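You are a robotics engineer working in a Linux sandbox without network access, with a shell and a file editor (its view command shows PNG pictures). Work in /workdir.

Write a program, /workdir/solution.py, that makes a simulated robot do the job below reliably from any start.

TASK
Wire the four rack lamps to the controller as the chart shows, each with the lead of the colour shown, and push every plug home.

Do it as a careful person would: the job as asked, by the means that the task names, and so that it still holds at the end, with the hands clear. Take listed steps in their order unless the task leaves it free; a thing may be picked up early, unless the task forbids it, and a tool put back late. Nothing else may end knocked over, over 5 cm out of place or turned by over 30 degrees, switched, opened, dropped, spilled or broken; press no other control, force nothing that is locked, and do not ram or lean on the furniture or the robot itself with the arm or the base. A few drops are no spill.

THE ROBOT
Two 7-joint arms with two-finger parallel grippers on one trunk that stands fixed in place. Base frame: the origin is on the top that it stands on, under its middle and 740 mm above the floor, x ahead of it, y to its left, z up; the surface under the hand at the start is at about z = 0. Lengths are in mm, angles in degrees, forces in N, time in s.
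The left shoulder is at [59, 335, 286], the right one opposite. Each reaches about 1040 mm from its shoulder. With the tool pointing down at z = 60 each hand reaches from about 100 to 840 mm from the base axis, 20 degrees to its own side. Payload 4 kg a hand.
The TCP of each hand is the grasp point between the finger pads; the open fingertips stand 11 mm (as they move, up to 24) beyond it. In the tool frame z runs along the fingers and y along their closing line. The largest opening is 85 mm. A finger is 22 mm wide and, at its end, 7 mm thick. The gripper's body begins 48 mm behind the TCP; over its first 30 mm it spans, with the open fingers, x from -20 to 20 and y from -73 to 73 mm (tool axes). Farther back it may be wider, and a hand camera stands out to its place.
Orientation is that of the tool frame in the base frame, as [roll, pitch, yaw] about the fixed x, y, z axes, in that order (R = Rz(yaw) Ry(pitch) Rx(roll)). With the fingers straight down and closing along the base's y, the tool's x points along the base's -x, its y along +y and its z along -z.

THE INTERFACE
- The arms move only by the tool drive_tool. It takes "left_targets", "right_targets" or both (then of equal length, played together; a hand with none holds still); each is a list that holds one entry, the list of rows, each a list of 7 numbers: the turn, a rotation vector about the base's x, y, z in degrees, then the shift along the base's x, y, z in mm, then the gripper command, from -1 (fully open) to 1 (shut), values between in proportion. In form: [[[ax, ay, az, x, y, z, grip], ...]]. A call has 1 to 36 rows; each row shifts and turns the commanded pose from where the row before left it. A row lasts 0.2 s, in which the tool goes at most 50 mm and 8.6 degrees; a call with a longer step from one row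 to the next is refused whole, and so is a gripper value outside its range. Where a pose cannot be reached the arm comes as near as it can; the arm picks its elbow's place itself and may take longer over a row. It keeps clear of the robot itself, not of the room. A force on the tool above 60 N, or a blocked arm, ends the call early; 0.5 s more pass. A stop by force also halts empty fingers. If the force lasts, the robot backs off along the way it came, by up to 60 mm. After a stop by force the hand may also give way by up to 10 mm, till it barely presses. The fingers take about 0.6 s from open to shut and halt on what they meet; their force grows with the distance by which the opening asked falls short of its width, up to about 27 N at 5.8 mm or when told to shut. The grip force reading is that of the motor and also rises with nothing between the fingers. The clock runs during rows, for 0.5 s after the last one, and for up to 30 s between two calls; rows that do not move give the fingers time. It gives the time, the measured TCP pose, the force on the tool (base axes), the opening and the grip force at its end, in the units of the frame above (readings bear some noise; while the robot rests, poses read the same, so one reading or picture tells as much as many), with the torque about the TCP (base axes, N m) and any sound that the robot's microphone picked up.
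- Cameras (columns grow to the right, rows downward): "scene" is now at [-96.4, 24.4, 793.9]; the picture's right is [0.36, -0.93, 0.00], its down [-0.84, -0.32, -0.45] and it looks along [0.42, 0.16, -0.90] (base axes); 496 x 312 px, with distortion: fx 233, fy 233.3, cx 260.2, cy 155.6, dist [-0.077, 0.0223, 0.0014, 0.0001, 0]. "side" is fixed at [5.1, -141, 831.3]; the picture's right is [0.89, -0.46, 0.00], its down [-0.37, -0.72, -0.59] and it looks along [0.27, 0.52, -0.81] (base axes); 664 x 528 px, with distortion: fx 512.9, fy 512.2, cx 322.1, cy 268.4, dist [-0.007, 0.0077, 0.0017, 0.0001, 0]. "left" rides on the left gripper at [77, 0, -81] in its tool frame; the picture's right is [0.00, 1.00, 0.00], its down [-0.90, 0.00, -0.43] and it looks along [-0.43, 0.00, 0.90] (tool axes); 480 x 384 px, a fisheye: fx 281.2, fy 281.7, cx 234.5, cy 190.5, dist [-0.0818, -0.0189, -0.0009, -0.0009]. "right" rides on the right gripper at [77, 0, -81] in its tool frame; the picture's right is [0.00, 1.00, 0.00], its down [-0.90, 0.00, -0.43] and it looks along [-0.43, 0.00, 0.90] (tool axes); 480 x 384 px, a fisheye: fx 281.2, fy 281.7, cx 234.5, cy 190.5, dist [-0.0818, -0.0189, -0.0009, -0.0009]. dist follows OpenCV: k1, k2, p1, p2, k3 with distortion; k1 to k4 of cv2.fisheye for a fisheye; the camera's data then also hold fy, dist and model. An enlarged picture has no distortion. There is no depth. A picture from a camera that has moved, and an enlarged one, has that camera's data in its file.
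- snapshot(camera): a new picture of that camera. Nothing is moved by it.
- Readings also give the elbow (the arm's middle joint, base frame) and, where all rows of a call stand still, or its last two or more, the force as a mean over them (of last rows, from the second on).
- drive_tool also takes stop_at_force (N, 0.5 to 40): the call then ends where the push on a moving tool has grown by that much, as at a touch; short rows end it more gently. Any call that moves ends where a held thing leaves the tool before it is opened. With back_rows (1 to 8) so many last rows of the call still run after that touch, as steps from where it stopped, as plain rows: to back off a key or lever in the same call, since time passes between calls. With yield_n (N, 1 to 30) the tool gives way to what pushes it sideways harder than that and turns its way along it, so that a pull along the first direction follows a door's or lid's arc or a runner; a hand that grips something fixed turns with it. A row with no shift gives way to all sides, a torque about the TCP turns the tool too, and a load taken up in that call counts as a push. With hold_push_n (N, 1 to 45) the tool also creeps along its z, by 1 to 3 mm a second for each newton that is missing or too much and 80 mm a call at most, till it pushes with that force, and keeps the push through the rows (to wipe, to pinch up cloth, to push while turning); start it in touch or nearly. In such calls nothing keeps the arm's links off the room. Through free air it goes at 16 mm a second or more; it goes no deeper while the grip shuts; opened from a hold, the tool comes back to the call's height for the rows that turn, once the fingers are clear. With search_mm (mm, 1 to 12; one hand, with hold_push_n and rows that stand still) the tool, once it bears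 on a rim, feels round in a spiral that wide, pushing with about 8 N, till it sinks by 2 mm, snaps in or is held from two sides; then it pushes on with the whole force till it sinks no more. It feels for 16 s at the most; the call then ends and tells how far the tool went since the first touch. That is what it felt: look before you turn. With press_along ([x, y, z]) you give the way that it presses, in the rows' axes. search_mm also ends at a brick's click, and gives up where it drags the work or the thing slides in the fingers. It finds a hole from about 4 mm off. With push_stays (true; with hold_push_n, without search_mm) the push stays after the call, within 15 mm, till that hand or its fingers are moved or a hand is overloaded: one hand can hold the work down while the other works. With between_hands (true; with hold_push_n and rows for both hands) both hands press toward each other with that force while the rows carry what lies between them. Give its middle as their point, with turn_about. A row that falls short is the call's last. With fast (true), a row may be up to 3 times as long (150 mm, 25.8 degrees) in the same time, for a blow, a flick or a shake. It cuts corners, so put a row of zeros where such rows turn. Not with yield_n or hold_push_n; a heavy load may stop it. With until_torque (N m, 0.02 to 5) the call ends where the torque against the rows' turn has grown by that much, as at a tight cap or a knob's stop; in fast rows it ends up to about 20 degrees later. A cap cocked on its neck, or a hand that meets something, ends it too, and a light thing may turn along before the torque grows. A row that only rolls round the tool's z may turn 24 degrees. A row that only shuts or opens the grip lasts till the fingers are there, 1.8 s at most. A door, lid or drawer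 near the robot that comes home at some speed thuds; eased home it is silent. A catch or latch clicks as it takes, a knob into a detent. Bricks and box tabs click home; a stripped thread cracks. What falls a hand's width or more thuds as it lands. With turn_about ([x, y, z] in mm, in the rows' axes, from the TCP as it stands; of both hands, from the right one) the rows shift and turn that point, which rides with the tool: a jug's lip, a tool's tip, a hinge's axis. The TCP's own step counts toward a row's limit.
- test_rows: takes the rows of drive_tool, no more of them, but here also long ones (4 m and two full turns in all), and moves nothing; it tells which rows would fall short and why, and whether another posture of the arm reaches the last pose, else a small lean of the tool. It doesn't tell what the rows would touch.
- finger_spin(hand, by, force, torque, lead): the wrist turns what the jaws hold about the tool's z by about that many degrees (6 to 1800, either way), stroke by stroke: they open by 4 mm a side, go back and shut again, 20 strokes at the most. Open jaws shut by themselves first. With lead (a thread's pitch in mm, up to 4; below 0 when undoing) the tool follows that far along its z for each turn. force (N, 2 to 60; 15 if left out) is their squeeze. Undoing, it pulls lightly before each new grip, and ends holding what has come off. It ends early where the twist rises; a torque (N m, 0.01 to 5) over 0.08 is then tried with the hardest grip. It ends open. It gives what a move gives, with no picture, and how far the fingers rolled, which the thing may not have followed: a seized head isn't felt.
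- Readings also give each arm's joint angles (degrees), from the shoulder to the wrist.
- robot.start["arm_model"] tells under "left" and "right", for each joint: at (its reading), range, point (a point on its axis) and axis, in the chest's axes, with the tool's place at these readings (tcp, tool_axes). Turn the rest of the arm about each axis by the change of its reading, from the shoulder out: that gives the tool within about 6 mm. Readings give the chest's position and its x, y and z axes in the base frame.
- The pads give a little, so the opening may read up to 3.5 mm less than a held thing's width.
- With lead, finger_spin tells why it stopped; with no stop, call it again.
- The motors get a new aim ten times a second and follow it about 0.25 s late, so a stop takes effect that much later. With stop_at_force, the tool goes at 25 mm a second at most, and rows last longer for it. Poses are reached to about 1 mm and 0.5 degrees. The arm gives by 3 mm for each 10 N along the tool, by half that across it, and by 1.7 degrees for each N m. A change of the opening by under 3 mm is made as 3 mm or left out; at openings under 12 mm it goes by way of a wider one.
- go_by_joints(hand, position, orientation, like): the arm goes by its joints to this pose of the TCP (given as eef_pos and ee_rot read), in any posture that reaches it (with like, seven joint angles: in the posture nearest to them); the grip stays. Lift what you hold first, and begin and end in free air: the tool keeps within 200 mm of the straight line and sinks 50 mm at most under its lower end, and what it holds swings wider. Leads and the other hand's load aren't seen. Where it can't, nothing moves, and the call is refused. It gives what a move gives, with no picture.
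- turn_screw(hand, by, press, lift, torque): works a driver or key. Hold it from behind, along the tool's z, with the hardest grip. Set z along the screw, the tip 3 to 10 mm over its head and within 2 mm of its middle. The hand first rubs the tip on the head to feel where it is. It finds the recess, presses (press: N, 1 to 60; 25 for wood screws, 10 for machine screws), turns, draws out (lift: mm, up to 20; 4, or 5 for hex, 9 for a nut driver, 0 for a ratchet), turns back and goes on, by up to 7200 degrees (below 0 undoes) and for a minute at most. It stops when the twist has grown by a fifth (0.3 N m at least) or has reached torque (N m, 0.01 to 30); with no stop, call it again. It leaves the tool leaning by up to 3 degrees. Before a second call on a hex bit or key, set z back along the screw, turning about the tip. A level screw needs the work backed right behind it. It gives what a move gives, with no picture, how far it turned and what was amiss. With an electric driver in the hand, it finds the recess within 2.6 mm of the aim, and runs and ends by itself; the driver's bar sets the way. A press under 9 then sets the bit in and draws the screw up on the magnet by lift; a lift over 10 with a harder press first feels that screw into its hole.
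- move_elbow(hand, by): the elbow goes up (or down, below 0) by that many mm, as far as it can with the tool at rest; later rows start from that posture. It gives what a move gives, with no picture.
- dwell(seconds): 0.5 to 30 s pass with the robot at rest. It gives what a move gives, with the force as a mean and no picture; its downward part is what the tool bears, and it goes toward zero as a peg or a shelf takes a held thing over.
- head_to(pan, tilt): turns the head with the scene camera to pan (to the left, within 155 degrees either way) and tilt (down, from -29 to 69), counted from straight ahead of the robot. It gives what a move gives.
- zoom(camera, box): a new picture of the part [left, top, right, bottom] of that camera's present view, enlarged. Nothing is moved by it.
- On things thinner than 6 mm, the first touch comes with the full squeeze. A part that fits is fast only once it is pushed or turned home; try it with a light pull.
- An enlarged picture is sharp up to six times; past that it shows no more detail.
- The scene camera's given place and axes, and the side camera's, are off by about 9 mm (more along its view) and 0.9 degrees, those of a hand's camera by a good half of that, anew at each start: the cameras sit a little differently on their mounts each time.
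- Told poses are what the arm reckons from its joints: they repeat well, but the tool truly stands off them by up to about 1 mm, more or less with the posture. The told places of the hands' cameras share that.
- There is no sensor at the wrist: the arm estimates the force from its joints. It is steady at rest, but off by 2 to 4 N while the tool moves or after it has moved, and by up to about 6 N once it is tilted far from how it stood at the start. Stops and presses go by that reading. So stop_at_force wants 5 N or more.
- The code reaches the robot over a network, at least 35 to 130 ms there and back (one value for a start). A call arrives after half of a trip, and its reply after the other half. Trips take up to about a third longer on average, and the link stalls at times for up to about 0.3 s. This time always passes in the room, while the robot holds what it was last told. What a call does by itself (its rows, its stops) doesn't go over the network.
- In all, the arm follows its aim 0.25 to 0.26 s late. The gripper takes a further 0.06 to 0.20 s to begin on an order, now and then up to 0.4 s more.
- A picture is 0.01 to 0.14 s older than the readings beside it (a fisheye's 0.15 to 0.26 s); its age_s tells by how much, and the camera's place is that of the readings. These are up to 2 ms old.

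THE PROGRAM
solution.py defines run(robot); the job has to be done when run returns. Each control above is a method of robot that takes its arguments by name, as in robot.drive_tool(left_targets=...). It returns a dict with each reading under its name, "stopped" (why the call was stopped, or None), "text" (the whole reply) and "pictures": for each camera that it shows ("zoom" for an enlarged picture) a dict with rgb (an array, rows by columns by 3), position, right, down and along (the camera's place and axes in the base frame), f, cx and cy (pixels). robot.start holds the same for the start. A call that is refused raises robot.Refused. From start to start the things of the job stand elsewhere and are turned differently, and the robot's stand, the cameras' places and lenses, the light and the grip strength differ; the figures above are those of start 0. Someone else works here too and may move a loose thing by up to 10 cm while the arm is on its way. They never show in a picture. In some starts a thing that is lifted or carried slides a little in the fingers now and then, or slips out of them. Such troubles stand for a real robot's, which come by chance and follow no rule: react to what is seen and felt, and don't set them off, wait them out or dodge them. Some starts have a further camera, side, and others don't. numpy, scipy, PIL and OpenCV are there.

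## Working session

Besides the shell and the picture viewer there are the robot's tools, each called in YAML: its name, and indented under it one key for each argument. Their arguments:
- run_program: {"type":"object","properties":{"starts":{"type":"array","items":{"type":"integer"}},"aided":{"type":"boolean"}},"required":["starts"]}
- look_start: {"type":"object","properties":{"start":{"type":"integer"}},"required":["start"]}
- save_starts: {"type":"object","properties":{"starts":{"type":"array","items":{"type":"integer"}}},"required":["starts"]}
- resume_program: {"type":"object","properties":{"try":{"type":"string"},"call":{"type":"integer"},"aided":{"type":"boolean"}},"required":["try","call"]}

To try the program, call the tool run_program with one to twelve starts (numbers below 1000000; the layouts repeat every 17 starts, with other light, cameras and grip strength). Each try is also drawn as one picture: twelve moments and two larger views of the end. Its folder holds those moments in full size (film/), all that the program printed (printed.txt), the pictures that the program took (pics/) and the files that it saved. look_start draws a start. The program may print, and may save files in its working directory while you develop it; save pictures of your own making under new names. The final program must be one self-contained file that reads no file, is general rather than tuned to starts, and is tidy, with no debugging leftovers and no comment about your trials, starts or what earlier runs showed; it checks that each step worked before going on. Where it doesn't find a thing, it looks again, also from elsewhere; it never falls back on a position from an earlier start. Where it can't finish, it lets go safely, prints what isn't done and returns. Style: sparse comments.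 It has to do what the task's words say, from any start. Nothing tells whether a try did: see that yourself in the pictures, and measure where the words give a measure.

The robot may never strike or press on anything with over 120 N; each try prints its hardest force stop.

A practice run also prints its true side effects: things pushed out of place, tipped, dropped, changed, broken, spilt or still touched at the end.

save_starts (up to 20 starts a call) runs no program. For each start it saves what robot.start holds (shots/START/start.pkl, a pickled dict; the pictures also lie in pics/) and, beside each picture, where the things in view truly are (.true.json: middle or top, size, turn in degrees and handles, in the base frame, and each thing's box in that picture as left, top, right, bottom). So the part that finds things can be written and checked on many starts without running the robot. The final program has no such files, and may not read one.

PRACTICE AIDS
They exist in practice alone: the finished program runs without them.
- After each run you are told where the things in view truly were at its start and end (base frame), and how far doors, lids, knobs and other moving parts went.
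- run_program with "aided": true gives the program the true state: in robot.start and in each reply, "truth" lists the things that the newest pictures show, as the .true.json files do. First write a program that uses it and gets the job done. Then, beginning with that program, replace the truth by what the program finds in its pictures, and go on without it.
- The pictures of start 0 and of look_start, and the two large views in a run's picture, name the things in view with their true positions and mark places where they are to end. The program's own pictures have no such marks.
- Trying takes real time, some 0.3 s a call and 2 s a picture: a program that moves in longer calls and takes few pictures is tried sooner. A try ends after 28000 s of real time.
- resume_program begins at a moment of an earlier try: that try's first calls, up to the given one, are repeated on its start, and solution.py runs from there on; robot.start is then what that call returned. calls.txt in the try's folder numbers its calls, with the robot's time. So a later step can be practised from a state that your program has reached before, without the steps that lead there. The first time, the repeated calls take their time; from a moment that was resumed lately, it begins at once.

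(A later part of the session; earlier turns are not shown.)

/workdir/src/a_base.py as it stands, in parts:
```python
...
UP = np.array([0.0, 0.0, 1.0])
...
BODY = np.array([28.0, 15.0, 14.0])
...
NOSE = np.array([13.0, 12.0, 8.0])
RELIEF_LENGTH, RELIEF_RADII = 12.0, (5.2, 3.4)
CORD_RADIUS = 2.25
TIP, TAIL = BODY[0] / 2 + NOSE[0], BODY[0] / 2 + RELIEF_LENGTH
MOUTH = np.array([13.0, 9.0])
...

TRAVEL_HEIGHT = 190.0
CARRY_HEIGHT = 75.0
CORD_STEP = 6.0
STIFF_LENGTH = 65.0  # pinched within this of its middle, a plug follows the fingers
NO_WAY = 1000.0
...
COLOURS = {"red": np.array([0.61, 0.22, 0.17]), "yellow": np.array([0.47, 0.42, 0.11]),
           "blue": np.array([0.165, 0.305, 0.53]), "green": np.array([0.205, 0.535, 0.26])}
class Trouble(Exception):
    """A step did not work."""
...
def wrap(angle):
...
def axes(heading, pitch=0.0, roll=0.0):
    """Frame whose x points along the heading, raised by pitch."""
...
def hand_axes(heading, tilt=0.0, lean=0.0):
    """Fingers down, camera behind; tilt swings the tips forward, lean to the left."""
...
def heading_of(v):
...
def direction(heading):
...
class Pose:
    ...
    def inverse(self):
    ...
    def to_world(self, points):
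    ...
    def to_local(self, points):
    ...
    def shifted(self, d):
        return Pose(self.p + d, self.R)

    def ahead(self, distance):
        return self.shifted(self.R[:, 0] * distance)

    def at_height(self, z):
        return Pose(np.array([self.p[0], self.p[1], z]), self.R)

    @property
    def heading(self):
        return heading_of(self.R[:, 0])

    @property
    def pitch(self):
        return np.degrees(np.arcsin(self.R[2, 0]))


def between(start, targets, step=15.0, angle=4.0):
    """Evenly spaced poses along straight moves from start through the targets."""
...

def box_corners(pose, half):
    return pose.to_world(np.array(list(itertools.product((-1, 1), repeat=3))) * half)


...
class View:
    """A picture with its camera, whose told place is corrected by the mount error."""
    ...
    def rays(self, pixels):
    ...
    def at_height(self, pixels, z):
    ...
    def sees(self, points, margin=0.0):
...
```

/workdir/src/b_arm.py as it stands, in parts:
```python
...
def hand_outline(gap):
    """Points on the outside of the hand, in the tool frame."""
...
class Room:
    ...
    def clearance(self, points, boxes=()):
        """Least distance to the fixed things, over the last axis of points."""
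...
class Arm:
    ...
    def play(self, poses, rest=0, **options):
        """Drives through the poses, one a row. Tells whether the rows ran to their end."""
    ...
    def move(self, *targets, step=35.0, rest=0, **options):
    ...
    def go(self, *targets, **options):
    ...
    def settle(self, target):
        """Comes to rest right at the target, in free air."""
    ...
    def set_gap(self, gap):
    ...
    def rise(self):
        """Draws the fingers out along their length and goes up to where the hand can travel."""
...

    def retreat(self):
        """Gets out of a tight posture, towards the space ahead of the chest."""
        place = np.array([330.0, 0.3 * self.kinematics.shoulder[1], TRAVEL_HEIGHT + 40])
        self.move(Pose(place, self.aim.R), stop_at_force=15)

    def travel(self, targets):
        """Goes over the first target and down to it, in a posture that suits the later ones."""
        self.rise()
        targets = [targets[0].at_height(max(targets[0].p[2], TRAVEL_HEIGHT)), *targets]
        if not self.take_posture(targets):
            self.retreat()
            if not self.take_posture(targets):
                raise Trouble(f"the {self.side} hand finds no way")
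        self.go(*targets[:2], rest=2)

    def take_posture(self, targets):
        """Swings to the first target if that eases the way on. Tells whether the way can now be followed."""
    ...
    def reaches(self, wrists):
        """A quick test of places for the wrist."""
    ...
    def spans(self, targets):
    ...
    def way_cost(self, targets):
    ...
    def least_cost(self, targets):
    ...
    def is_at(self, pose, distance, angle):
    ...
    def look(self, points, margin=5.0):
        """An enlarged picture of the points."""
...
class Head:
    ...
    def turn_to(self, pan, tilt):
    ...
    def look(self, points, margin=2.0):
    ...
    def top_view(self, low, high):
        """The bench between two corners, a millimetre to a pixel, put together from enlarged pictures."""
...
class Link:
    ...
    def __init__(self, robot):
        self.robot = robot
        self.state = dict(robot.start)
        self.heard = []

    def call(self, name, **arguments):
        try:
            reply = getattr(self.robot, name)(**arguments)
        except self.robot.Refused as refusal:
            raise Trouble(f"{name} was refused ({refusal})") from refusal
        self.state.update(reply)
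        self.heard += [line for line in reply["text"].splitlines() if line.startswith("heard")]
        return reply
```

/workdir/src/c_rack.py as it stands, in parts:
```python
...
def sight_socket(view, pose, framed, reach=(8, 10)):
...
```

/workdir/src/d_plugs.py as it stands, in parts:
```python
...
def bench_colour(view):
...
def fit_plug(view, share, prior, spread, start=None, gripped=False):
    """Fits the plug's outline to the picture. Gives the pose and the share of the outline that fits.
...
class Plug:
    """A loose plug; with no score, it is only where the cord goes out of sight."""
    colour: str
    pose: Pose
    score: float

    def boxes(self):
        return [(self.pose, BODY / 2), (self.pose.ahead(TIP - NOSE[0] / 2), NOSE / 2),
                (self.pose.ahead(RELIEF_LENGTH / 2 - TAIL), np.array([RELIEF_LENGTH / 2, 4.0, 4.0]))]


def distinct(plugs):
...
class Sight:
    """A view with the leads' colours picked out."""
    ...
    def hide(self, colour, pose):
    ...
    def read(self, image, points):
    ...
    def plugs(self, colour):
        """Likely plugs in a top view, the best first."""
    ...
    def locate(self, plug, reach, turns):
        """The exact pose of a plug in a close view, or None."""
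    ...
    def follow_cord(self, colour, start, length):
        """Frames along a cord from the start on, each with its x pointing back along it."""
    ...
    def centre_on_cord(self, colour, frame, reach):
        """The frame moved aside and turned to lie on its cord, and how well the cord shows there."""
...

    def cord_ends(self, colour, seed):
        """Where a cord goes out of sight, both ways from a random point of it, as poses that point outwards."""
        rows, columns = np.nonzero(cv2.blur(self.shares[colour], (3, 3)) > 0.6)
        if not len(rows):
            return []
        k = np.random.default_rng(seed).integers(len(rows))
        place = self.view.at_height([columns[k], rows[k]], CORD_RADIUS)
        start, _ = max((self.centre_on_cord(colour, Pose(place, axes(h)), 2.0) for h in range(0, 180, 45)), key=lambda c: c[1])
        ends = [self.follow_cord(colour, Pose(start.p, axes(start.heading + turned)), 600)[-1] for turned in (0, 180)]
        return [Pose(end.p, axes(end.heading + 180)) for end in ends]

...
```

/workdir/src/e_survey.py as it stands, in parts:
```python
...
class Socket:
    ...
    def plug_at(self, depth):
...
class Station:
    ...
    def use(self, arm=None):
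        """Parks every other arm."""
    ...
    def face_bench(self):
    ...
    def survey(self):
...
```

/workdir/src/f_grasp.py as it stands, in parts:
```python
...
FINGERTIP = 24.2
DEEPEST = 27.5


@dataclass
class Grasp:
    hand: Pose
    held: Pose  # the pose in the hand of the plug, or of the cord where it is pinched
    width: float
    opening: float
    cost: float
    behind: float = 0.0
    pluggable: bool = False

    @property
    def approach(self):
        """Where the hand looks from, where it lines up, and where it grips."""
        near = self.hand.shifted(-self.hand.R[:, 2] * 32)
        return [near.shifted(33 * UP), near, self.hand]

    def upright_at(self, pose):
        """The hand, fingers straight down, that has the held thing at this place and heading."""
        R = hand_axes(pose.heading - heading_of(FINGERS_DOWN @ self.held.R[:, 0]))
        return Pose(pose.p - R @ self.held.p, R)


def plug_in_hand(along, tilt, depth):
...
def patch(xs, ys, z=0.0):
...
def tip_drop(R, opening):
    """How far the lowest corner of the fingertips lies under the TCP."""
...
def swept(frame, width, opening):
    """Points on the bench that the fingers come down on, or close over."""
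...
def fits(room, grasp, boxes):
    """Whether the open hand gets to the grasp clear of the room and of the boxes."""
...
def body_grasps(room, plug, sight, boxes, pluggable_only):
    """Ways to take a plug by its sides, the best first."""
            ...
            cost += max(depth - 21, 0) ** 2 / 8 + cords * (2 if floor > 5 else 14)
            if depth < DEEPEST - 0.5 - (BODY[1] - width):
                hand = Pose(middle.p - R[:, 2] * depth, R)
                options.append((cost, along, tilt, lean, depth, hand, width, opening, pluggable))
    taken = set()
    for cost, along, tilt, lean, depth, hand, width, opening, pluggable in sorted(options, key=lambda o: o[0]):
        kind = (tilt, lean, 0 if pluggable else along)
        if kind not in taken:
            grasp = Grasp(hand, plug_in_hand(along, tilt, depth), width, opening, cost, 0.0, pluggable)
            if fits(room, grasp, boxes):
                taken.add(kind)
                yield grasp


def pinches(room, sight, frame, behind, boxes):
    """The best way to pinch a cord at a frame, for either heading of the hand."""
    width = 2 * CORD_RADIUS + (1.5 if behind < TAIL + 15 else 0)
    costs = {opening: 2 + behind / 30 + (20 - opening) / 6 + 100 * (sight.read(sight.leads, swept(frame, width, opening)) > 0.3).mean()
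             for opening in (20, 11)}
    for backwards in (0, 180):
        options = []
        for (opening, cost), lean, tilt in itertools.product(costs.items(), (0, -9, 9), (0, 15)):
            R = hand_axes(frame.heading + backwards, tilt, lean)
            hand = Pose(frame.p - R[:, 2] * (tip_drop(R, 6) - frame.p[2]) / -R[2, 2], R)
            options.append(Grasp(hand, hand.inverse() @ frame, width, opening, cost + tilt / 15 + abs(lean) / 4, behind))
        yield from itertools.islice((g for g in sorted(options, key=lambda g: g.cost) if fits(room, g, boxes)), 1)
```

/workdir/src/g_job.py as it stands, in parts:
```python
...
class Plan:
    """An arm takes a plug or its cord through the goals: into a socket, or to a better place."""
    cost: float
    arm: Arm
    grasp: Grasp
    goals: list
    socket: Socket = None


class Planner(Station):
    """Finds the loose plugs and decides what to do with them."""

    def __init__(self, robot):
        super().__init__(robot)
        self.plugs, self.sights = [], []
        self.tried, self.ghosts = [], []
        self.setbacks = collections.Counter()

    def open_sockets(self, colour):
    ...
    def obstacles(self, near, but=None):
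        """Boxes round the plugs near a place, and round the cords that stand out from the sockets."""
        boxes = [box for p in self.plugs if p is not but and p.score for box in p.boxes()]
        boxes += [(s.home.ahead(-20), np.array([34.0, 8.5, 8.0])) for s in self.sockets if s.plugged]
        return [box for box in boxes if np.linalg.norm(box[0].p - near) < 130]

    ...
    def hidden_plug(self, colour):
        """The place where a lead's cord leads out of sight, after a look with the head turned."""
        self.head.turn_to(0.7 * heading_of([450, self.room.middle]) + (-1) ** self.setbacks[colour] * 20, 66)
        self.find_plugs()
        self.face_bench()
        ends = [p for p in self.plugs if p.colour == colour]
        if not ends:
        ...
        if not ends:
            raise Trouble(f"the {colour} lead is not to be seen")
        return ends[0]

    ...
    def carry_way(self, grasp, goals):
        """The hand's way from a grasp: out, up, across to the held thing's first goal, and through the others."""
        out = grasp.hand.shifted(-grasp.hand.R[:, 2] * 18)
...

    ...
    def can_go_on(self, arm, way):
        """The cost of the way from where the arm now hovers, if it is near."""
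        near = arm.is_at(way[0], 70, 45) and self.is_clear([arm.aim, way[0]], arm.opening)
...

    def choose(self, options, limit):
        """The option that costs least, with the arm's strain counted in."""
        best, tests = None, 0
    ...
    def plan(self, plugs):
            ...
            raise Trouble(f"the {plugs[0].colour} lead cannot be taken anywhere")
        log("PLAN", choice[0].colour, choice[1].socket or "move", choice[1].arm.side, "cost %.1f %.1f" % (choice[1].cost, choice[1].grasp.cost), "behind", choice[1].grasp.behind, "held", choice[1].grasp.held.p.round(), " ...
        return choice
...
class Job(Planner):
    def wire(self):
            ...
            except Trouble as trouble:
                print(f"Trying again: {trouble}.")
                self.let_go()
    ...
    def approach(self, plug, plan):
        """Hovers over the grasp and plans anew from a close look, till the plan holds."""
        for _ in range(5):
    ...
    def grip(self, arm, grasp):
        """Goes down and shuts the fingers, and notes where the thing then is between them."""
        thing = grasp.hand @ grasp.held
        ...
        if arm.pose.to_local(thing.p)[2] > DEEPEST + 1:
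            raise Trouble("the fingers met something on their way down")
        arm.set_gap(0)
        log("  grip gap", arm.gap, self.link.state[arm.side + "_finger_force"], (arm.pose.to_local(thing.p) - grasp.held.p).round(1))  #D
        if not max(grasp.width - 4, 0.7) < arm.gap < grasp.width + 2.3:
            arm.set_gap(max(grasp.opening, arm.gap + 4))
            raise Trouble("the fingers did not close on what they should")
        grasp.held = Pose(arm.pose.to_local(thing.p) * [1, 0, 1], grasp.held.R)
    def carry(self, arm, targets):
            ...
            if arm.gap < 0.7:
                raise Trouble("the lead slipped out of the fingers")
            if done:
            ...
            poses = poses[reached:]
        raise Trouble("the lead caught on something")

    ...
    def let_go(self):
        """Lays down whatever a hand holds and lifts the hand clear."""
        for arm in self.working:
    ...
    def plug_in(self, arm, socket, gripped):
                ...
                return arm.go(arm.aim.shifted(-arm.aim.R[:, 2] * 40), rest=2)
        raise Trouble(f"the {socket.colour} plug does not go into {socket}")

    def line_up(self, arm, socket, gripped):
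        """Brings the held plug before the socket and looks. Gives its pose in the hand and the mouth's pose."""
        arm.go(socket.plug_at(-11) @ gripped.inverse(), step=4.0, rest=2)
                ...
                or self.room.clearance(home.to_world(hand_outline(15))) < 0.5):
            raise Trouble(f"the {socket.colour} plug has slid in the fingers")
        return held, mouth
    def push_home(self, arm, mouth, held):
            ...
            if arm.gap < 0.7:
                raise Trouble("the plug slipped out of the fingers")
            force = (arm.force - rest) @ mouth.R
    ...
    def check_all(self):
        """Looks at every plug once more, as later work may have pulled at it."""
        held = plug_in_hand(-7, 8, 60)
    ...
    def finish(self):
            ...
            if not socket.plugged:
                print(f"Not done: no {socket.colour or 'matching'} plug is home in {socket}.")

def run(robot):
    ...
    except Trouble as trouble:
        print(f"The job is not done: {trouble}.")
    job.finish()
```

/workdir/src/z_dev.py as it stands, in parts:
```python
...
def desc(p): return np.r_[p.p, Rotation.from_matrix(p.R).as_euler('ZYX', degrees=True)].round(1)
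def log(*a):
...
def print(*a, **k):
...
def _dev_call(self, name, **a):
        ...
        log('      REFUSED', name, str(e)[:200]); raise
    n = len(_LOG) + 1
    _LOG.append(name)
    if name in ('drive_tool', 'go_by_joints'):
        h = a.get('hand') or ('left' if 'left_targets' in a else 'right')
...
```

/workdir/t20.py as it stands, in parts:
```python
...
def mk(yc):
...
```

View /workdir/v/m.png

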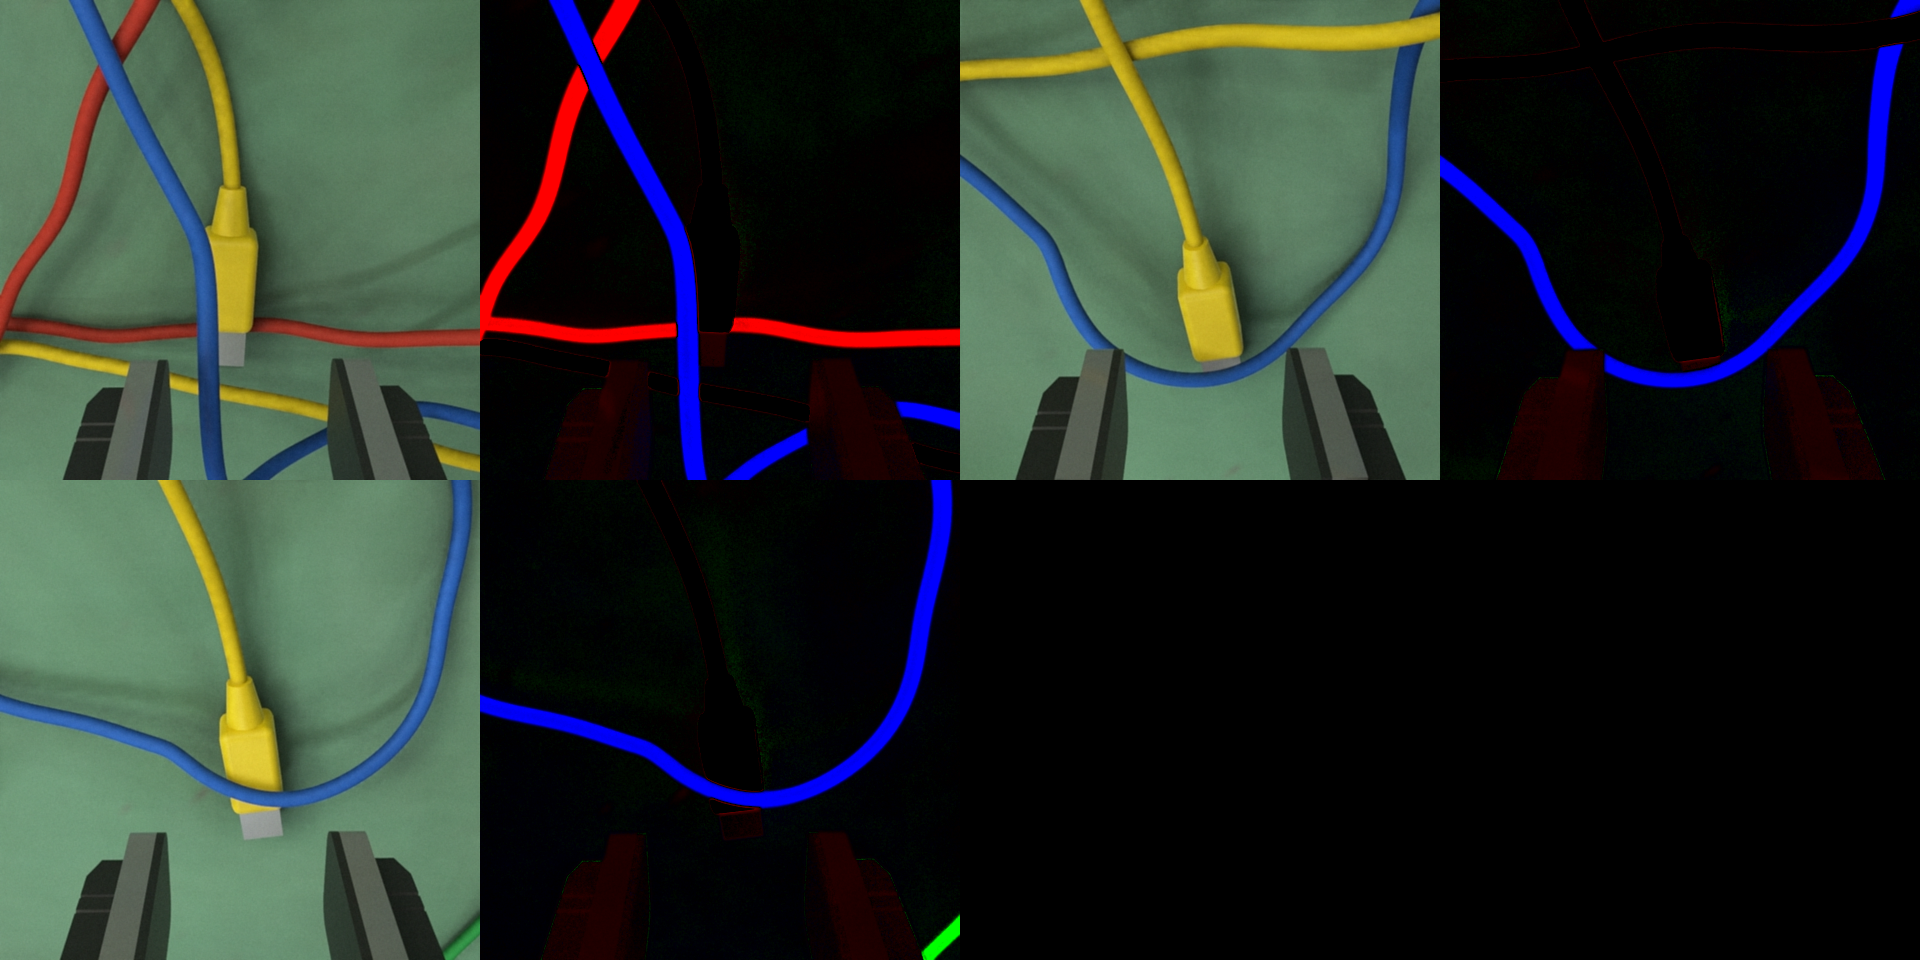

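```bash
cd /workdir && python3 - <<'EOF'
import re
def sub(f,a,b,n=1):
    s=open(f).read(); assert s.count(a)>=1,(f,a); assert n!=1 or s.count(a)==1,(f,a,s.count(a)); open(f,'w').write(s.replace(a,b))
A,B,D,F='src/a_base.py','src/b_arm.py','src/d_plugs.py','src/f_grasp.py'
sub(A,"CORD_RADIUS = 2.25\n","CORD_RADIUS, LEAD_LENGTH = 2.25, 610.0\n")
sub(A,"TRAVEL_HEIGHT = 190.0\nCARRY_HEIGHT = 75.0\n","CARRY_HEIGHT, TRAVEL_HEIGHT, SWING_HEIGHT = 75.0, 190.0, 400.0\n")
sub(B,'''    def retreat(self):
        """Gets out of a tight posture, towards the space ahead of the chest."""
        place = np.array([330.0, 0.3 * self.kinematics.shoulder[1], TRAVEL_HEIGHT + 40])
        self.move(Pose(place, self.aim.R), stop_at_force=15)

    def travel(self, targets):
        """Goes over the first target and down to it, in a posture that suits the later ones."""
        self.rise()
        targets = [targets[0].at_height(max(targets[0].p[2], TRAVEL_HEIGHT)), *targets]
        if not self.take_posture(targets):
            self.retreat()
            if not self.take_posture(targets):
                raise Trouble(f"the {self.side} hand finds no way")
        self.go(*targets[:2], rest=2)
''','''    def open_space(self, height):
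        return Pose(np.array([330.0, 0.3 * self.kinematics.shoulder[1], height]), self.aim.R)

    def retreat(self):
        """Gets out of a tight posture, towards the space ahead of the chest."""
        self.move(self.open_space(TRAVEL_HEIGHT + 40), stop_at_force=15)

    def travel(self, targets):
        """Goes over the first target and down to it, in a posture that suits the later ones."""
        self.rise()
        for station in (self.aim, self.aim.at_height(SWING_HEIGHT), self.open_space(SWING_HEIGHT), None):
            if station is None:
                self.retreat()
            elif not self.is_at(station, 30, 180) and self.way_cost([station]) < NO_WAY / 2:
                self.go(station)
            for height in (TRAVEL_HEIGHT, SWING_HEIGHT):
                over = targets[0].at_height(max(targets[0].p[2], height))
                if self.take_posture([over, *targets]):
                    return self.go(over, targets[0], rest=2)
        raise Trouble(f"the {self.side} hand finds no way")
''')
sub(B,"        self.heard = []\n","        self.heard = collections.Counter()\n")
sub(B,'''        self.heard += [line for line in reply["text"].splitlines() if line.startswith("heard")]
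''','''        self.heard.update(word for word in ("snap", "pop") if word in str(reply.get("heard")))
''')
s=open(D).read()
i=s.index("    def cord_ends(self, colour, seed):")
s=s[:i]+'''    def cord_points(self, colour):
        return self.view.at_height(np.argwhere(cv2.blur(self.shares[colour], (3, 3)) > 0.6)[:, ::-1], CORD_RADIUS)

    def frame_on_cord(self, colour, place):
        tries = [self.centre_on_cord(colour, Pose(place, axes(heading)), 2.0) for heading in range(0, 180, 45)]
        return max(tries, key=lambda t: t[1])[0]

    def cord_ends(self, colour, seed):
        """Where a cord goes out of sight, both ways from a random point of it, as poses that point outwards."""
        points = self.cord_points(colour)
        if not len(points):
            return []
        start = self.frame_on_cord(colour, np.random.default_rng(seed).choice(points))
        ends = [self.follow_cord(colour, Pose(start.p, axes(start.heading + turned)), LEAD_LENGTH)[-1]
                for turned in (0, 180)]
        return [Pose(end.p, axes(end.heading + 180)) for end in ends]

    def is_left_of(self, plug, other):
        """Whether a plug's half of the lead runs on the left of the other half, looking towards the plugs."""
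        halves = [self.follow_cord(p.colour, p.tail, 220) for p in (plug, other)]
        return sum(np.cross(a.R[:, 0] + b.R[:, 0], a.p - b.p)[2] for a, b in zip(*halves)) > 0

    def crowding(self, colour, weight, places):
        """How thickly leads lie round places of a top view; the given lead counts with its own weight."""
        leads = (self.leads > 0.3) - np.float32(1 - weight) * (self.shares[colour] > 0.3)
        return self.read(cv2.blur(leads, (49, 49)), places).mean(axis=-1)

    def near(self, colours, pixels):
        """Mask of the given leads and what is next to them."""
        mask = np.zeros(self.leads.shape, bool)
        for colour in colours:
            mask |= self.shares[colour] > 0.3
        return ndimage.binary_dilation(mask, iterations=pixels)

    def touches(self, colour, others):
        return np.sum((self.shares[colour] > 0.3) & self.near(others, 3)) > 10

    def pieces(self, colour, bridges):
        """Into how many pieces a lead is cut by what lies on it, not counting the given colours."""
        own = self.shares[colour] > 0.3
        labels, _ = ndimage.label(own | self.near(bridges, 2), np.ones((3, 3)))
        return int((np.bincount(labels[own]) > 40).sum())
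'''
open(D,'w').write(s)
sub(D,'''    score: float

    def boxes''','''    score: float

    @property
    def tail(self):
        return Pose(self.pose.ahead(-TAIL).p, axes(self.pose.heading))

    def boxes''')
sub(F,"    pluggable: bool = False\n","    covered: bool = False\n")
sub(F,"DEEPEST = 27.5\n","DEEPEST = 27.5\nON_EDGE = (BODY[1] + BODY[2]) / 2  # a grip narrower than this is on a plug that lies on its side\n")
sub(F,"opening, cost, 0.0, pluggable)","opening, cost, covered=len(crossed) > 0)")
s=open(F).read()
i=s.index("def pinches(")
s=s[:i]+'''def pinches(room, sight, frame, behind, boxes):
    """The best ways to pinch a cord at a frame, for either heading of the hand and several tilts."""
    costs = {opening: 2 + (20 - opening) / 6 + 100 * (sight.read(sight.leads, swept(frame, 6.5, opening)) > 0.3).mean()
             for opening in (20, 11)}
    for backwards, tilt in itertools.product((0, 180), (0, 15, 25)):
        options = []
        for (opening, cost), lean in itertools.product(costs.items(), (0, -9, 9)):
            R = hand_axes(frame.heading + backwards, tilt, lean)
            hand = Pose(frame.p - R[:, 2] * (tip_drop(R, 6) - frame.p[2]) / -R[2, 2], R)
            cost += (tilt / 14) ** 2 + abs(lean) / 4
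            options.append(Grasp(hand, hand.inverse() @ frame, 2 * CORD_RADIUS, opening, cost, behind))
        options.sort(key=lambda grasp: grasp.cost)
        yield from itertools.islice((grasp for grasp in options if fits(room, grasp, boxes)), 1)
'''
open(F,'w').write(s)
EOF
rm src/g_job.py
cat > src/g_plan.py <<'EOF'
# ---------------------------------------------------------------- planning

@dataclass
class Plan:
    """An arm takes a plug or its cord through the goals: into a socket, or to a better place."""
    cost: float
    plug: Plug
    arm: Arm
    grasp: Grasp
    goals: list
    socket: Socket = None

    @property
    def hoists(self):
        return self.goals[0].p[2] > TRAVEL_HEIGHT


class Planner(Station):
    """Finds the loose plugs and decides what to do with them."""

    def __init__(self, robot):
        super().__init__(robot)
        self.plugs, self.sights = [], []
        self.tried, self.ghosts, self.on_edge = [], [], []
        self.steps, self.hoists, self.rolls = (collections.Counter() for _ in range(3))
        self.uppermost = None

    def open_sockets(self, colour):
        return [s for s in self.sockets if s.colour == colour and not s.plugged]

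    def loose_plugs(self, colour):
        return [p for p in self.plugs if p.colour == colour]

    def sight(self, arm, points):
        if arm.side not in self.bench:
            self.bench[arm.side] = bench_colour(next(View(picture) for a, picture, _, _ in self.sightings if a is arm))
        return Sight(arm.look(points), self.bench[arm.side])

    def add_sight(self, sight):
        for socket in self.sockets:
            if socket.plugged:
                sight.hide(socket.colour, socket.home)
        self.sights.append(sight)

    def best_sight(self, points):
        return next((s for s in self.sights[::-1] if s.view.sees(points).all()), self.sights[0])

    def obstacles(self, near, but=None):
        """Boxes round the plugs near a place, and round the cords that stand out from the sockets."""
        boxes = [box for p in self.plugs if p is not but and p.score for box in p.boxes()]
        boxes += [(s.home.ahead(-20), np.array([34.0, 8.5, 8.0])) for s in self.sockets if s.plugged]
        return [box for box in boxes if np.linalg.norm(box[0].p - near) < 130]

    # ---- finding

    def find_plugs(self):
        room = self.room
        self.sights, self.plugs = [], []
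        view = self.head.top_view((room.front - 400, room.middle - 480), (room.front + 60, room.middle + 480))
        self.add_sight(Sight(view, self.bench["head"]))
        for colour in filter(self.open_sockets, COLOURS):
            found = [p for p in self.sights[0].plugs(colour) if room.clearance(p.pose.p[None]) > 0
                     and (p.score > 0.75 or not is_among(p.pose.p, self.ghosts, 12))]
            self.plugs += found[:len(self.open_sockets(colour))]
        log("PLUGS", [(p.colour[0], *desc(p.pose)[[0, 1, 3]].round().astype(int).tolist(), round(p.score, 2)) for p in self.plugs])  #D

    def look_again(self, colour):
        """Looks with the head turned. Failing that, takes the place where the cord leads out of sight for the plug."""
        self.head.turn_to(0.7 * heading_of([450, self.room.middle]) + (-1) ** self.steps[colour] * 20, 66)
        self.find_plugs()
        self.face_bench()
        if not self.loose_plugs(colour):
            self.follow_to_end(colour)

    def follow_to_end(self, colour):
        taken = [s.home.p for s in self.sockets if s.colour == colour and s.plugged]
        ends = self.sights[0].cord_ends(colour, self.steps[colour])
        if not ends:
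            raise Trouble(f"the {colour} lead is not to be seen")
        end = max(ends, key=lambda end: sum(np.linalg.norm(end.p - place) for place in taken))
        self.plugs.append(Plug(colour, end.ahead(TAIL), 0.0))

    def look_closer(self, plan):
        """Looks at what is to be gripped with the hand's camera. Tells whether it is there."""
        plug, thing = plan.plug, plan.grasp.thing
        sight = self.sight(plan.arm, box_corners(Pose(thing.p, plan.arm.aim.R), [55, 55, 0]))
        self.add_sight(sight)
        for other in sorted(self.plugs, key=lambda p: p is not plug):
            if sight.view.sees(box_corners(other.pose, [TAIL, 10, 0])).all():
                pose = sight.locate(other, 9, 24) or other is plug and sight.locate(other, 22, 180)
                if pose and (other is plug or np.linalg.norm(pose.p - plug.pose.p) > 11):
                    other.pose, other.score = pose, 1.0
                elif other is plug:
                    self.ghosts.append(plug.pose.p)
                    plug.score = 0.0
        self.plugs = [p for p in self.plugs if p is plug or np.linalg.norm(p.pose.p - plug.pose.p) > 11]
        if plan.grasp.behind:
            return plug.score == 1 or sight.centre_on_cord(plug.colour, thing, 8.0)[1] > 0.45
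        return plug.score > 0

    # ---- which lead

    def next_lead(self):
        """A lead that is begun comes first; then one that leaves the robot's middle free, lies on top, and in front."""
        top, fixed = self.sights[0], self.fixed_leads()

        def urgency(colour):
            sockets, others = self.open_sockets(colour), set(COLOURS) - {colour}
            inwards = sum(s.pose.p[1] - self.room.middle for s in sockets) * self.room.middle < 0
            cuts = top.pieces(colour, fixed - {colour}) - top.pieces(colour, others)
            front = np.mean([p.pose.p[0] for p in self.loose_plugs(colour)] or [self.room.front])
            return self.steps[colour] // 8, len(sockets), colour != self.uppermost, inwards, cuts, front

        return min(filter(self.open_sockets, COLOURS), key=urgency)

    def fixed_leads(self):
        return {s.colour for s in self.sockets if s.plugged}

    def plan(self, colour):
        """A lead under fixed cords is hoisted onto them first, or it would link with them on its way."""
        may_hoist = colour not in self.fixed_leads() and colour != self.uppermost and self.hoists[colour] < 3
        if may_hoist and self.sights[0].touches(colour, self.fixed_leads()):
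            planners = [self.plan_hoisting, self.plan_plugging, self.plan_moving]
        else:
            planners = [self.plan_plugging, *[self.plan_hoisting] * may_hoist, self.plan_moving]
        plan = next(filter(None, (planner(colour) for planner in planners)), None)
        if not plan:
            self.follow_to_end(colour)
            plan = self.plan_moving(colour)
        if not plan:
            raise Trouble(f"the {colour} lead cannot be taken anywhere")
        log("PLAN", colour, plan.socket or ("hoist" if plan.hoists else "move"), plan.arm.side, "cost %.1f %.1f" % (plan.cost, plan.grasp.cost), "behind", round(plan.grasp.behind), "held", plan.grasp.held.p.round(), "open", plan.grasp.opening, desc(plan.grasp.hand).round(), "" if plan.socket else desc(plan.goals[plan.hoists - 1].ahead(plan.grasp.behind * (not plan.hoists))).round())  #D
        return plan

    # ---- grasps

    def side_grasps(self, plug, pluggable_only, count):
        sight = self.best_sight(box_corners(plug.pose, [TAIL, 20, 0]))
        grasps = body_grasps(self.room, plug, sight, self.obstacles(plug.pose.p, plug), pluggable_only)
        return list(itertools.islice(grasps, count if plug.score else 0))

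    def pinches_at(self, colour, frame, behind):
        sight = self.best_sight(box_corners(frame, [16, 20, 0]))
        frame, seen = sight.centre_on_cord(colour, frame, 3.0 if sight is self.sights[0] else 8.0)
        return list(pinches(self.room, sight, frame, behind, self.obstacles(frame.p))) if seen > 0.45 else []

    def cord_grasps(self, plug, length):
        frames = self.best_sight(box_corners(plug.tail.ahead(-10), [14, 10, 0])).follow_cord(plug.colour, plug.tail, 19)
        frames += self.sights[0].follow_cord(plug.colour, frames[-1], length - TAIL - 12)[1:]
        return [grasp for k in range(2, len(frames), 2)
                for grasp in self.pinches_at(plug.colour, frames[k], TAIL + k * CORD_STEP)]

    def bight_grasps(self, colour):
        """Pinches of a lead where it is farthest from its plugs."""
        top, grasps = self.sights[0], []
        points = top.cord_points(colour)
        points = points[self.room.clearance(points[:, None]) > 10]
        behind = np.min([np.linalg.norm(points - p.pose.p, axis=1) for p in self.loose_plugs(colour)], axis=0)
        left = (behind > max(behind.max(initial=0) - 90, 120)) & (behind < LEAD_LENGTH / 2 + 60)
        while left.any():
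            k = np.argmax(behind * left)
            left &= np.linalg.norm(points - points[k], axis=1) > 12
            grasps += self.pinches_at(colour, top.frame_on_cord(colour, points[k]), min(behind[k], LEAD_LENGTH / 2))
        return grasps

    def effort(self, arm, grasp):
        """The cost of a grasp for an arm: more where one was tried already, less where the hand hovers."""
        distances = np.linalg.norm(np.reshape(self.tried, (-1, 3)) - grasp.thing.p, axis=1)
        travel = 0 if arm.is_at(grasp.approach[0], 16, 16) else 2 if arm in self.working else 3
        return grasp.cost + 6 * np.exp(-(distances / 18) ** 2).sum() + travel

    # ---- ways

    def carry_way(self, grasp, goals):
        """The hand's way from a grasp: out, up, across to the held thing's first goal, and through the others."""
        back = -45 * direction(grasp.thing.heading) * grasp.covered
        out = grasp.hand.shifted(-grasp.hand.R[:, 2] * 18)
        if grasp.covered and self.room.clearance(out.shifted(back).to_world(hand_outline(15))) > 5:
            out = grasp.hand.shifted(back + 5 * UP)
        thing, height = out @ grasp.held, goals[0].p[2]
        nearest, farthest = (130, 85) if height > TRAVEL_HEIGHT else (self.room.front, 62)
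        x = np.clip(thing.p[0], self.room.front - nearest, self.room.front - farthest)
        lifted = Pose(np.array([x, thing.p[1], height]), thing.R)
        return [out, grasp.upright_at(lifted), grasp.upright_at(goals[0])] + [g @ grasp.held.inverse() for g in goals[1:]]

    def whole_way(self, plan):
        return plan.grasp.approach + self.carry_way(plan.grasp, plan.goals)

    def is_clear(self, way, opening=15):
        points = [pose.to_world(hand_outline(opening)) for pose in between(way[0], way[1:], 25.0, 15.0)]
        return self.room.clearance(np.vstack(points)) > 2.5

    def can_go_on(self, arm, way):
        """The cost of the way from where the arm now hovers, if it is near."""
        near = arm.is_at(way[0], 70, 45) and self.is_clear([arm.aim, way[0]], arm.opening)
        return arm.way_cost(way) if near else NO_WAY

    def choose(self, options, limit):
        """The option that costs least, with the arm's strain counted in."""
        best, tests = None, 0
        for plan in sorted(options, key=lambda option: option.cost):
            if plan.cost > limit - 1 or tests > 40:
                break
            way = self.whole_way(plan)
            if plan.arm.spans(way) and self.is_clear(way[3:]):
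                tests += 1
                strain = self.can_go_on(plan.arm, way)
                if strain > 8:
                    strain = min(strain, plan.arm.least_cost(way) + 2)
                if plan.cost + strain < limit:
                    plan.cost = limit = plan.cost + strain
                    best = plan
        return best

    # ---- into a socket

    def sockets_for(self, plug):
        """The left half of a lead goes to the left socket, which leaves the cord untwisted."""
        sockets = self.open_sockets(plug.colour)
        others = [p for p in self.loose_plugs(plug.colour) if p is not plug and p.score]
        if len(sockets) < 2 or not others:
            return sockets
        return sockets[:1] if self.sights[0].is_left_of(plug, others[0]) else sockets[1:]

    def plan_plugging(self, colour):
        pairs = [(plug, socket) for plug in self.loose_plugs(colour) for socket in self.sockets_for(plug)
                 if not is_among(plug.pose.p, self.on_edge, 25)]
        best = None
        for plug, socket in pairs:
            goals = [socket.plug_at(-35).at_height(CARRY_HEIGHT), socket.plug_at(-14), socket.home]
            options = [Plan(self.effort(arm, grasp) + 6 * socket.framed * (len(pairs) > 1), plug, arm, grasp, goals, socket)
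                       for grasp in self.side_grasps(plug, True, 20) for arm in self.arms]
            best = self.choose(options, best.cost if best else 26) or best
        return best

    # ---- to a better place

    def open_places(self, colour, headings, nearest):
        """Places on the bench, with headings, from which a hand can take a plug to a socket."""
        places = patch(np.arange(nearest, self.room.front - 94, 16.0), self.room.middle + np.arange(-330, 331, 16.0), BODY[2] / 2)
        headings = np.repeat(headings, len(places))
        places = np.tile(places, (len(headings) // len(places), 1))
        held, wrists = plug_in_hand(-5, 6, 20).inverse(), places + HAND_LENGTH * UP
        reached = [arm.reaches(wrists) & arm.reaches(wrists - 55 * direction(headings)) for arm in self.arms]
        good = np.ones(len(places), bool)
        for socket in self.open_sockets(colour):
            good &= np.any([r & arm.spans([socket.home @ held]) for r, arm in zip(reached, self.arms)], axis=0)
        return places[good], headings[good]

    def plan_moving(self, colour):
        options = []
        for plug in self.loose_plugs(colour):
            if is_among(plug.pose.p, self.on_edge, 25):
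                options += self.moves(plug, self.cord_grasps(plug, 56), ROLL * (-1) ** self.rolls[colour], -10)
                options += self.moves(plug, self.cord_grasps(plug, 56), -ROLL * (-1) ** self.rolls[colour], -6)
            options += self.moves(plug, self.side_grasps(plug, False, 40) + self.cord_grasps(plug, 340))
        return self.choose(options, 90)

    def moves(self, plug, grasps, roll=0.0, extra=0.0):
        options = []
        for arm in self.arms:
            costs = [(self.effort(arm, g) + g.behind / 30 + extra, g) for g in grasps if arm.spans(g.approach)]
            options += [Plan(cost + more, plug, arm, grasp, goals) for cost, grasp in sorted(costs, key=lambda c: c[0])[:30]
                        for more, goals in self.destinations(arm, plug, grasp, roll, 5 if roll else 2)]
        return options

    def destinations(self, arm, plug, grasp, roll, count):
        """Goals that leave a plug in the open, rolled over by so much, with their costs."""
        start, dragged = grasp.thing, grasp.behind > STIFF_LENGTH
        places, headings = self.open_places(plug.colour, start.heading + np.array([0] if dragged else range(-80, 81, 20)), 150)
        if dragged:
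            headings = heading_of(plug.pose.p - places)
        ways, distance = direction(headings), np.linalg.norm(places - plug.pose.p, axis=1)
        ends = places - ways * grasp.behind
        cost = 45 * self.sights[0].crowding(plug.colour, 0.5, places[:, None] + ways[:, None] * np.array([[-25], [0], [20]]))
        cost += distance / 70 + np.abs(wrap(headings - start.heading)) / 45 + np.abs(wrap(headings)) / 60
        for other in self.loose_plugs(plug.colour):
            cost += 6 * np.exp(-(np.linalg.norm(places - other.pose.p, axis=1) / 80) ** 2) * (other is not plug)
        for spot in self.tried:
            cost += 3 * np.exp(-(np.linalg.norm(places - spot, axis=1) / 40) ** 2)
        wrists = ends + HAND_LENGTH * (np.cos(np.radians(roll)) * UP + np.sin(np.radians(roll)) * np.cross(ways, UP))
        good = (distance > 55 * (roll == 0)) & (ends[:, 0] > 120) & (ends[:, 0] < self.room.front - 70)
        good &= arm.reaches(wrists) & (wrists[:, 0] > 120) & (wrists[:, 0] < self.room.front)
        for socket in self.sockets:
            if socket.colour == plug.colour and socket.plugged:
                good &= np.linalg.norm(ends - socket.home.p, axis=1) < LEAD_LENGTH - 160 - grasp.behind
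        found = []
        for k in cheapest(cost, good, places, count):
            end = Pose(ends[k], axes(headings[k], 0, roll)).at_height(min(start.p[2], BODY[2] / 2) + 2)
            if roll:
                end = end.shifted(UP * (12 - (end @ grasp.held.inverse()).to_world(hand_outline(6))[:, 2].min()))
            found.append((cost[k], [Pose(end.p, axes(end.heading)).at_height(28 if dragged else 60), end]))
        return found

    def plan_hoisting(self, colour):
        plug, options = self.loose_plugs(colour)[0], []
        grasps = self.bight_grasps(colour)
        for arm in self.arms:
            costs = [(self.effort(arm, g) + (LEAD_LENGTH / 2 - g.behind) / 8, g) for g in grasps if arm.spans(g.approach)]
            options += [Plan(cost + more, plug, arm, grasp, goals) for cost, grasp in sorted(costs, key=lambda c: c[0])[:16]
                        for more, goals in self.landings(arm, colour, grasp, 3)]
        return self.choose(options, 70)

    def landings(self, arm, colour, grasp, count):
        """Goals that lift a lead clear by its bight and lay it down with both plugs in the open, with their costs."""
        start, span = grasp.thing, LEAD_LENGTH / 2 - 25
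        height = min(LEAD_LENGTH - grasp.behind + 30, 410)
        heading = heading_of(np.mean([p.pose.p for p in self.loose_plugs(colour)], axis=0) - start.p)
        places, headings = self.open_places(colour, heading + np.arange(-160, 161, 20), 200)
        ways, turns = direction(headings), wrap(headings - heading)
        ends = places - span * ways
        around = patch((-40, 0, 40), (-40, 0, 40))
        cost = 70 * self.sights[0].crowding(colour, 0.0, places[:, None] + around)
        cost += np.abs(turns) / 40 + np.abs(wrap(headings)) / 40 + np.abs(places[:, 0] - self.room.front + 135) / 25
        cost += np.abs(places[:, 1] - np.mean([s.pose.p[1] for s in self.open_sockets(colour)])) / 60
        good = (ends[:, 0] > 130) & (ends[:, 0] < self.room.front - 75)
        good &= arm.reaches(ends + (HAND_LENGTH + 15) * UP) & arm.reaches(places + 20 * ways + (HAND_LENGTH + height + 15) * UP)
        arc = ((20, height), (-70, 270), (-180, 150), (-span, 25))
        return [(cost[k], [grasp.upright_at(Pose(places[k] + along * ways[k], axes(start.heading + turns[k])).at_height(z))
                           @ grasp.held for along, z in arc]) for k in cheapest(cost, good, np.hstack([places, ends]), count)]
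EOF
cat > src/h_job.py <<'EOF'
# ---------------------------------------------------------------- the job

class Job(Planner):
    def __init__(self, robot):
        super().__init__(robot)
        self.misfits, self.undone = collections.Counter(), collections.Counter()
        self.in_doubt = False

    def wire(self):
        for _ in range(60):
            try:
                if self.in_doubt or self.link.heard["pop"] or all(s.plugged for s in self.sockets):
                    self.check_all()
                    if all(s.plugged for s in self.sockets):
                        return
                self.work_on_next_lead()
            except Trouble as trouble:
                print(f"Trying again: {trouble}.")
                self.let_go()

    def work_on_next_lead(self):
        self.use()
        self.find_plugs()
        colour = self.next_lead()
        self.steps[colour] += 1
        log("LEAD", colour, self.steps[colour])  #D
        if self.steps[colour] > 6 and colour in self.fixed_leads() and self.undone[colour] < 2:
            return self.start_afresh(colour)
        if not self.loose_plugs(colour):
            self.look_again(colour)
        plan = self.approach(self.plan(colour))
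        self.tried.append(plan.grasp.thing.p)
        self.grip(plan.arm, plan.grasp)
        if plan.hoists or colour != self.uppermost:
            self.uppermost = None
        if plan.socket:
            self.connect(plan)
        else:
            self.relocate(plan)

    # ---- taking and moving

    def approach(self, plan):
        """Hovers over the grasp and plans anew from a close look, till the plan holds."""
        colour = plan.plug.colour
        for _ in range(5):
            arm, way = plan.arm, self.whole_way(plan)
            self.use(arm)
            arm.opening = plan.grasp.opening
            if self.can_go_on(arm, way) < 12:
                arm.go(way[0], rest=2)
            else:
                arm.travel(way)
            if not self.look_closer(plan) and self.steps[colour] % 3:
                raise Trouble(f"the {colour} lead is not where it was")
            plan = self.plan(colour)
            way = self.whole_way(plan)
            looked = self.best_sight(box_corners(plan.grasp.thing, [16, 20, 0])) is self.sights[-1]
            if looked and plan.arm is arm and arm.is_at(way[0], 16, 16) and self.can_go_on(arm, way) < 30:
                return plan
        self.tried.append(plan.grasp.thing.p)
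        raise Trouble(f"no grasp of the {colour} lead stands up to a close look")

    def grip(self, arm, grasp):
        """Goes down and shuts the fingers, and notes where the thing then is between them."""
        thing = grasp.thing
        arm.opening = grasp.opening
        arm.settle(grasp.approach[1])
        if not arm.move(grasp.hand, step=4, stop_at_force=9):
            arm.move(arm.aim.shifted(-arm.aim.R[:, 2] * 1.5))
        if arm.pose.to_local(thing.p)[2] > DEEPEST + 1.5:
            raise Trouble("the fingers met something on their way down")
        arm.set_gap(0)
        log("  grip gap", arm.gap, self.link.state[arm.side + "_finger_force"], (arm.pose.to_local(thing.p) - grasp.held.p).round(1))  #D
        if not max(grasp.width - 4, 0.7) < arm.gap < grasp.width + 2.3:
            arm.set_gap(max(grasp.opening, arm.gap + 4))
            raise Trouble("the fingers did not close on what they should")
        grasp.hand, grasp.held = arm.pose, Pose(arm.pose.to_local(thing.p) * [1, 0, 1], grasp.held.R)

    def carry(self, arm, targets):
        """Moves what the hand holds, and goes back a little if the lead pulls."""
        arm.go(targets[0], step=12.0)
        poses, reached = between(arm.aim, targets[1:], 8.0, 7.0), 0
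        for _ in range(8):
            done = arm.play(poses[reached:], stop_at_force=7)
            if arm.gap < 0.7:
                raise Trouble("the lead slipped out of the fingers")
            if done:
                return
            reached = int(np.argmin([np.linalg.norm(pose.p - arm.aim.p) for pose in poses]))
            if np.linalg.norm(arm.force) > 6.5:
                break
        arm.play(poses[max(reached - 8, 0):reached][::-1])
        raise Trouble("the lead caught on something")

    def lay_down(self, arm, target):
        arm.move(target, step=5.0, stop_at_force=8)
        arm.set_gap(max(arm.gap + 11, 20))
        arm.rise()

    def relocate(self, plan):
        colour, way = plan.plug.colour, self.carry_way(plan.grasp, plan.goals)
        self.hoists[colour] += plan.hoists
        self.carry(plan.arm, way[:-1])
        self.lay_down(plan.arm, way[-1])
        if plan.hoists:
            self.uppermost = colour
        if is_among(plan.plug.pose.p, self.on_edge, 25):
            self.rolls[colour] += 1
            self.on_edge = []

    def set_aside(self, arm, plug, grasp):
        """Draws the held plug back from its socket and lays it where it can be gripped afresh."""
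        if arm.opening == 0 and arm.move(arm.aim.shifted(-35 * self.boxes[2].pose.R[:, 0]), step=5.0, stop_at_force=25):
            grasp.hand, grasp.covered = arm.aim, False
            plug.pose = grasp.thing
            for _, (over, end) in self.destinations(arm, plug, grasp, 0.0, 4):
                way = self.carry_way(grasp, [over.at_height(CARRY_HEIGHT), end])
                if arm.way_cost(way) < NO_WAY / 2:
                    self.carry(arm, way[:-1])
                    plug.pose = end
                    return self.lay_down(arm, way[-1])
        self.let_go()

    def let_go(self):
        """Lays down whatever a hand holds and lifts the hand clear."""
        for arm in self.working:
            with contextlib.suppress(Trouble):
                if arm.opening == 0 and arm.gap > 0.7:
                    place = np.array([min(arm.aim.p[0], self.room.front - 90), arm.aim.p[1], arm.aim.p[2]])
                    low = Pose(place, arm.aim.R).at_height(tip_drop(arm.aim.R, 26) + 4)
                    if arm.move(Pose(place, arm.aim.R), stop_at_force=10) and arm.way_cost([low]) < NO_WAY / 2:
                        arm.move(low, stop_at_force=8)
                if arm.opening == 0:
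                    arm.set_gap(26)
                arm.rise()

    # ---- plugging in

    def connect(self, plan):
        arm, socket, colour = plan.arm, plan.socket, plan.plug.colour
        if arm.gap < ON_EDGE and self.rolls[colour] % 3 < 2:
            self.on_edge.append(plan.plug.pose.p)
            arm.set_gap(plan.grasp.opening)
            raise Trouble(f"the {colour} plug lies on its side")
        self.carry(arm, self.carry_way(plan.grasp, plan.goals)[:-1])
        try:
            self.plug_in(arm, socket, plan.grasp.held)
        except Trouble:
            if arm.gap < 0.7:
                socket.plugged = self.in_doubt = True
                raise
            self.misfits[colour] += 1
            self.rolls[colour] = 0
            self.set_aside(arm, plan.plug, plan.grasp)
            if self.misfits[colour] % 2 == 0:
                self.on_edge.append(plan.plug.pose.p)
            raise
        self.steps[colour] = self.rolls[colour] = self.misfits[colour] = 0
        self.tried, self.on_edge = [], []
        self.release(arm)
        self.check(arm, socket)

    def plug_in(self, arm, socket, gripped):
        for higher in (0, 2.5, -2.5):
            held, mouth = self.line_up(arm, socket, gripped)
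            mouth = mouth.shifted(higher * UP)
            arm.settle(mouth.ahead(-3 - TIP) @ held.inverse())
            if self.push_home(arm, mouth, held):
                socket.plugged = True
                return
        raise Trouble(f"the {socket.colour} plug does not go into {socket}")

    def release(self, arm):
        arm.set_gap(31)
        arm.go(arm.aim.shifted(-arm.aim.R[:, 2] * 40), rest=2)

    def line_up(self, arm, socket, gripped):
        """Brings the held plug before the socket and looks. Gives its pose in the hand and the mouth's pose."""
        arm.go(socket.plug_at(-11) @ gripped.inverse(), step=4.0, rest=2)
        expected = arm.pose @ gripped
        sight = self.sight(arm, np.vstack([box_corners(expected, [36, 14, 10]), box_corners(socket.pose, [0, 16, 14])]))
        pose, support = fit_plug(sight.view, sight.shares[socket.colour], expected, [2, 0.8, 1.3, 0.05, 3, 0.3], gripped=True)
        slide = expected.inverse() @ pose
        log("  held", desc(slide), round(support, 2), "gap", arm.gap)  #D
        mouth, pixel = socket.pose, sight_socket(sight.view, socket.pose, socket.framed, (3, 3))
        if pixel is not None:
            ray = sight.view.rays(pixel)
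            mouth = Pose(sight.view.pose.p + ray * ((mouth.p - sight.view.pose.p) @ ray), mouth.R)
        log("  mouth", pixel is not None, (mouth.p - socket.pose.p).round(2))  #D
        held = gripped @ slide
        home = mouth.ahead(NOSE[0] - TIP) @ held.inverse()
        if (support < 0.55 or np.linalg.norm(slide.p) > 5 or abs(slide.pitch) > 10
                or self.room.clearance(home.to_world(hand_outline(15))) < 0.5):
            raise Trouble(f"the {socket.colour} plug has slid in the fingers")
        return held, mouth

    def push_home(self, arm, mouth, held, latched=False):
        """Wiggles the plug in till it snaps, giving way to side forces, and seats it firmly. Tells whether it is home."""
        def hand_at(depth, aside=(0, 0), rock=(0, 0)):
            return (mouth @ Pose(np.r_[depth - 3, aside], axes(*rock))).ahead(3 - TIP) @ held.inverse()

        def measured_depth():
            return mouth.to_local((arm.pose @ held).ahead(TIP).p)[0]

        rest, snaps, depth = arm.force, self.link.heard["snap"], measured_depth()
        asked, aside, stalls, push = depth + 6, np.zeros(2), 0, 0.0
        circle = np.array([(1, 0), (0, 1), (-1, 0), (0, -1), (0, 0)])
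        while asked < 40 and (push < 16 if latched else stalls < 6):
            shake = 1.5 + 0.4 * stalls if depth < 4 else 0.7
            rock = np.array([1.5 + 0.3 * stalls, 3.0 + 1.2 * stalls]) * (depth > 4 or stalls > 2)
            wiggle = [hand_at(asked, aside + shake * c, rock * c) for c in circle for _ in range(1 + (stalls > 0))]
            arm.play(wiggle[-1:] * 2 if latched else wiggle)
            if arm.gap < 0.7:
                raise Trouble("the plug slipped out of the fingers")
            force = (arm.force - rest) @ mouth.R
            push, depth = -force[0], measured_depth()
            latched = latched or self.link.heard["snap"] > snaps
            wanted = 8 + 1.5 * stalls if depth < 2.5 else 19 + 1.5 * stalls
            stalls += push > wanted - 3
            asked += np.clip((wanted - push) / 1.4, -4, 4)
            aside = np.clip(aside + 0.3 * force[1:], -5, 5)
            log("    push", round(depth, 1), force.round(0), stalls, latched)  #D
        arm.move(hand_at(depth + 1, aside / 2), step=4.0)
        return latched or depth > NOSE[0] + 1

    # ---- checking

    def shortfall(self, arm, socket):
        """How far the plug in a socket stands out from home, or None if there is no plug."""
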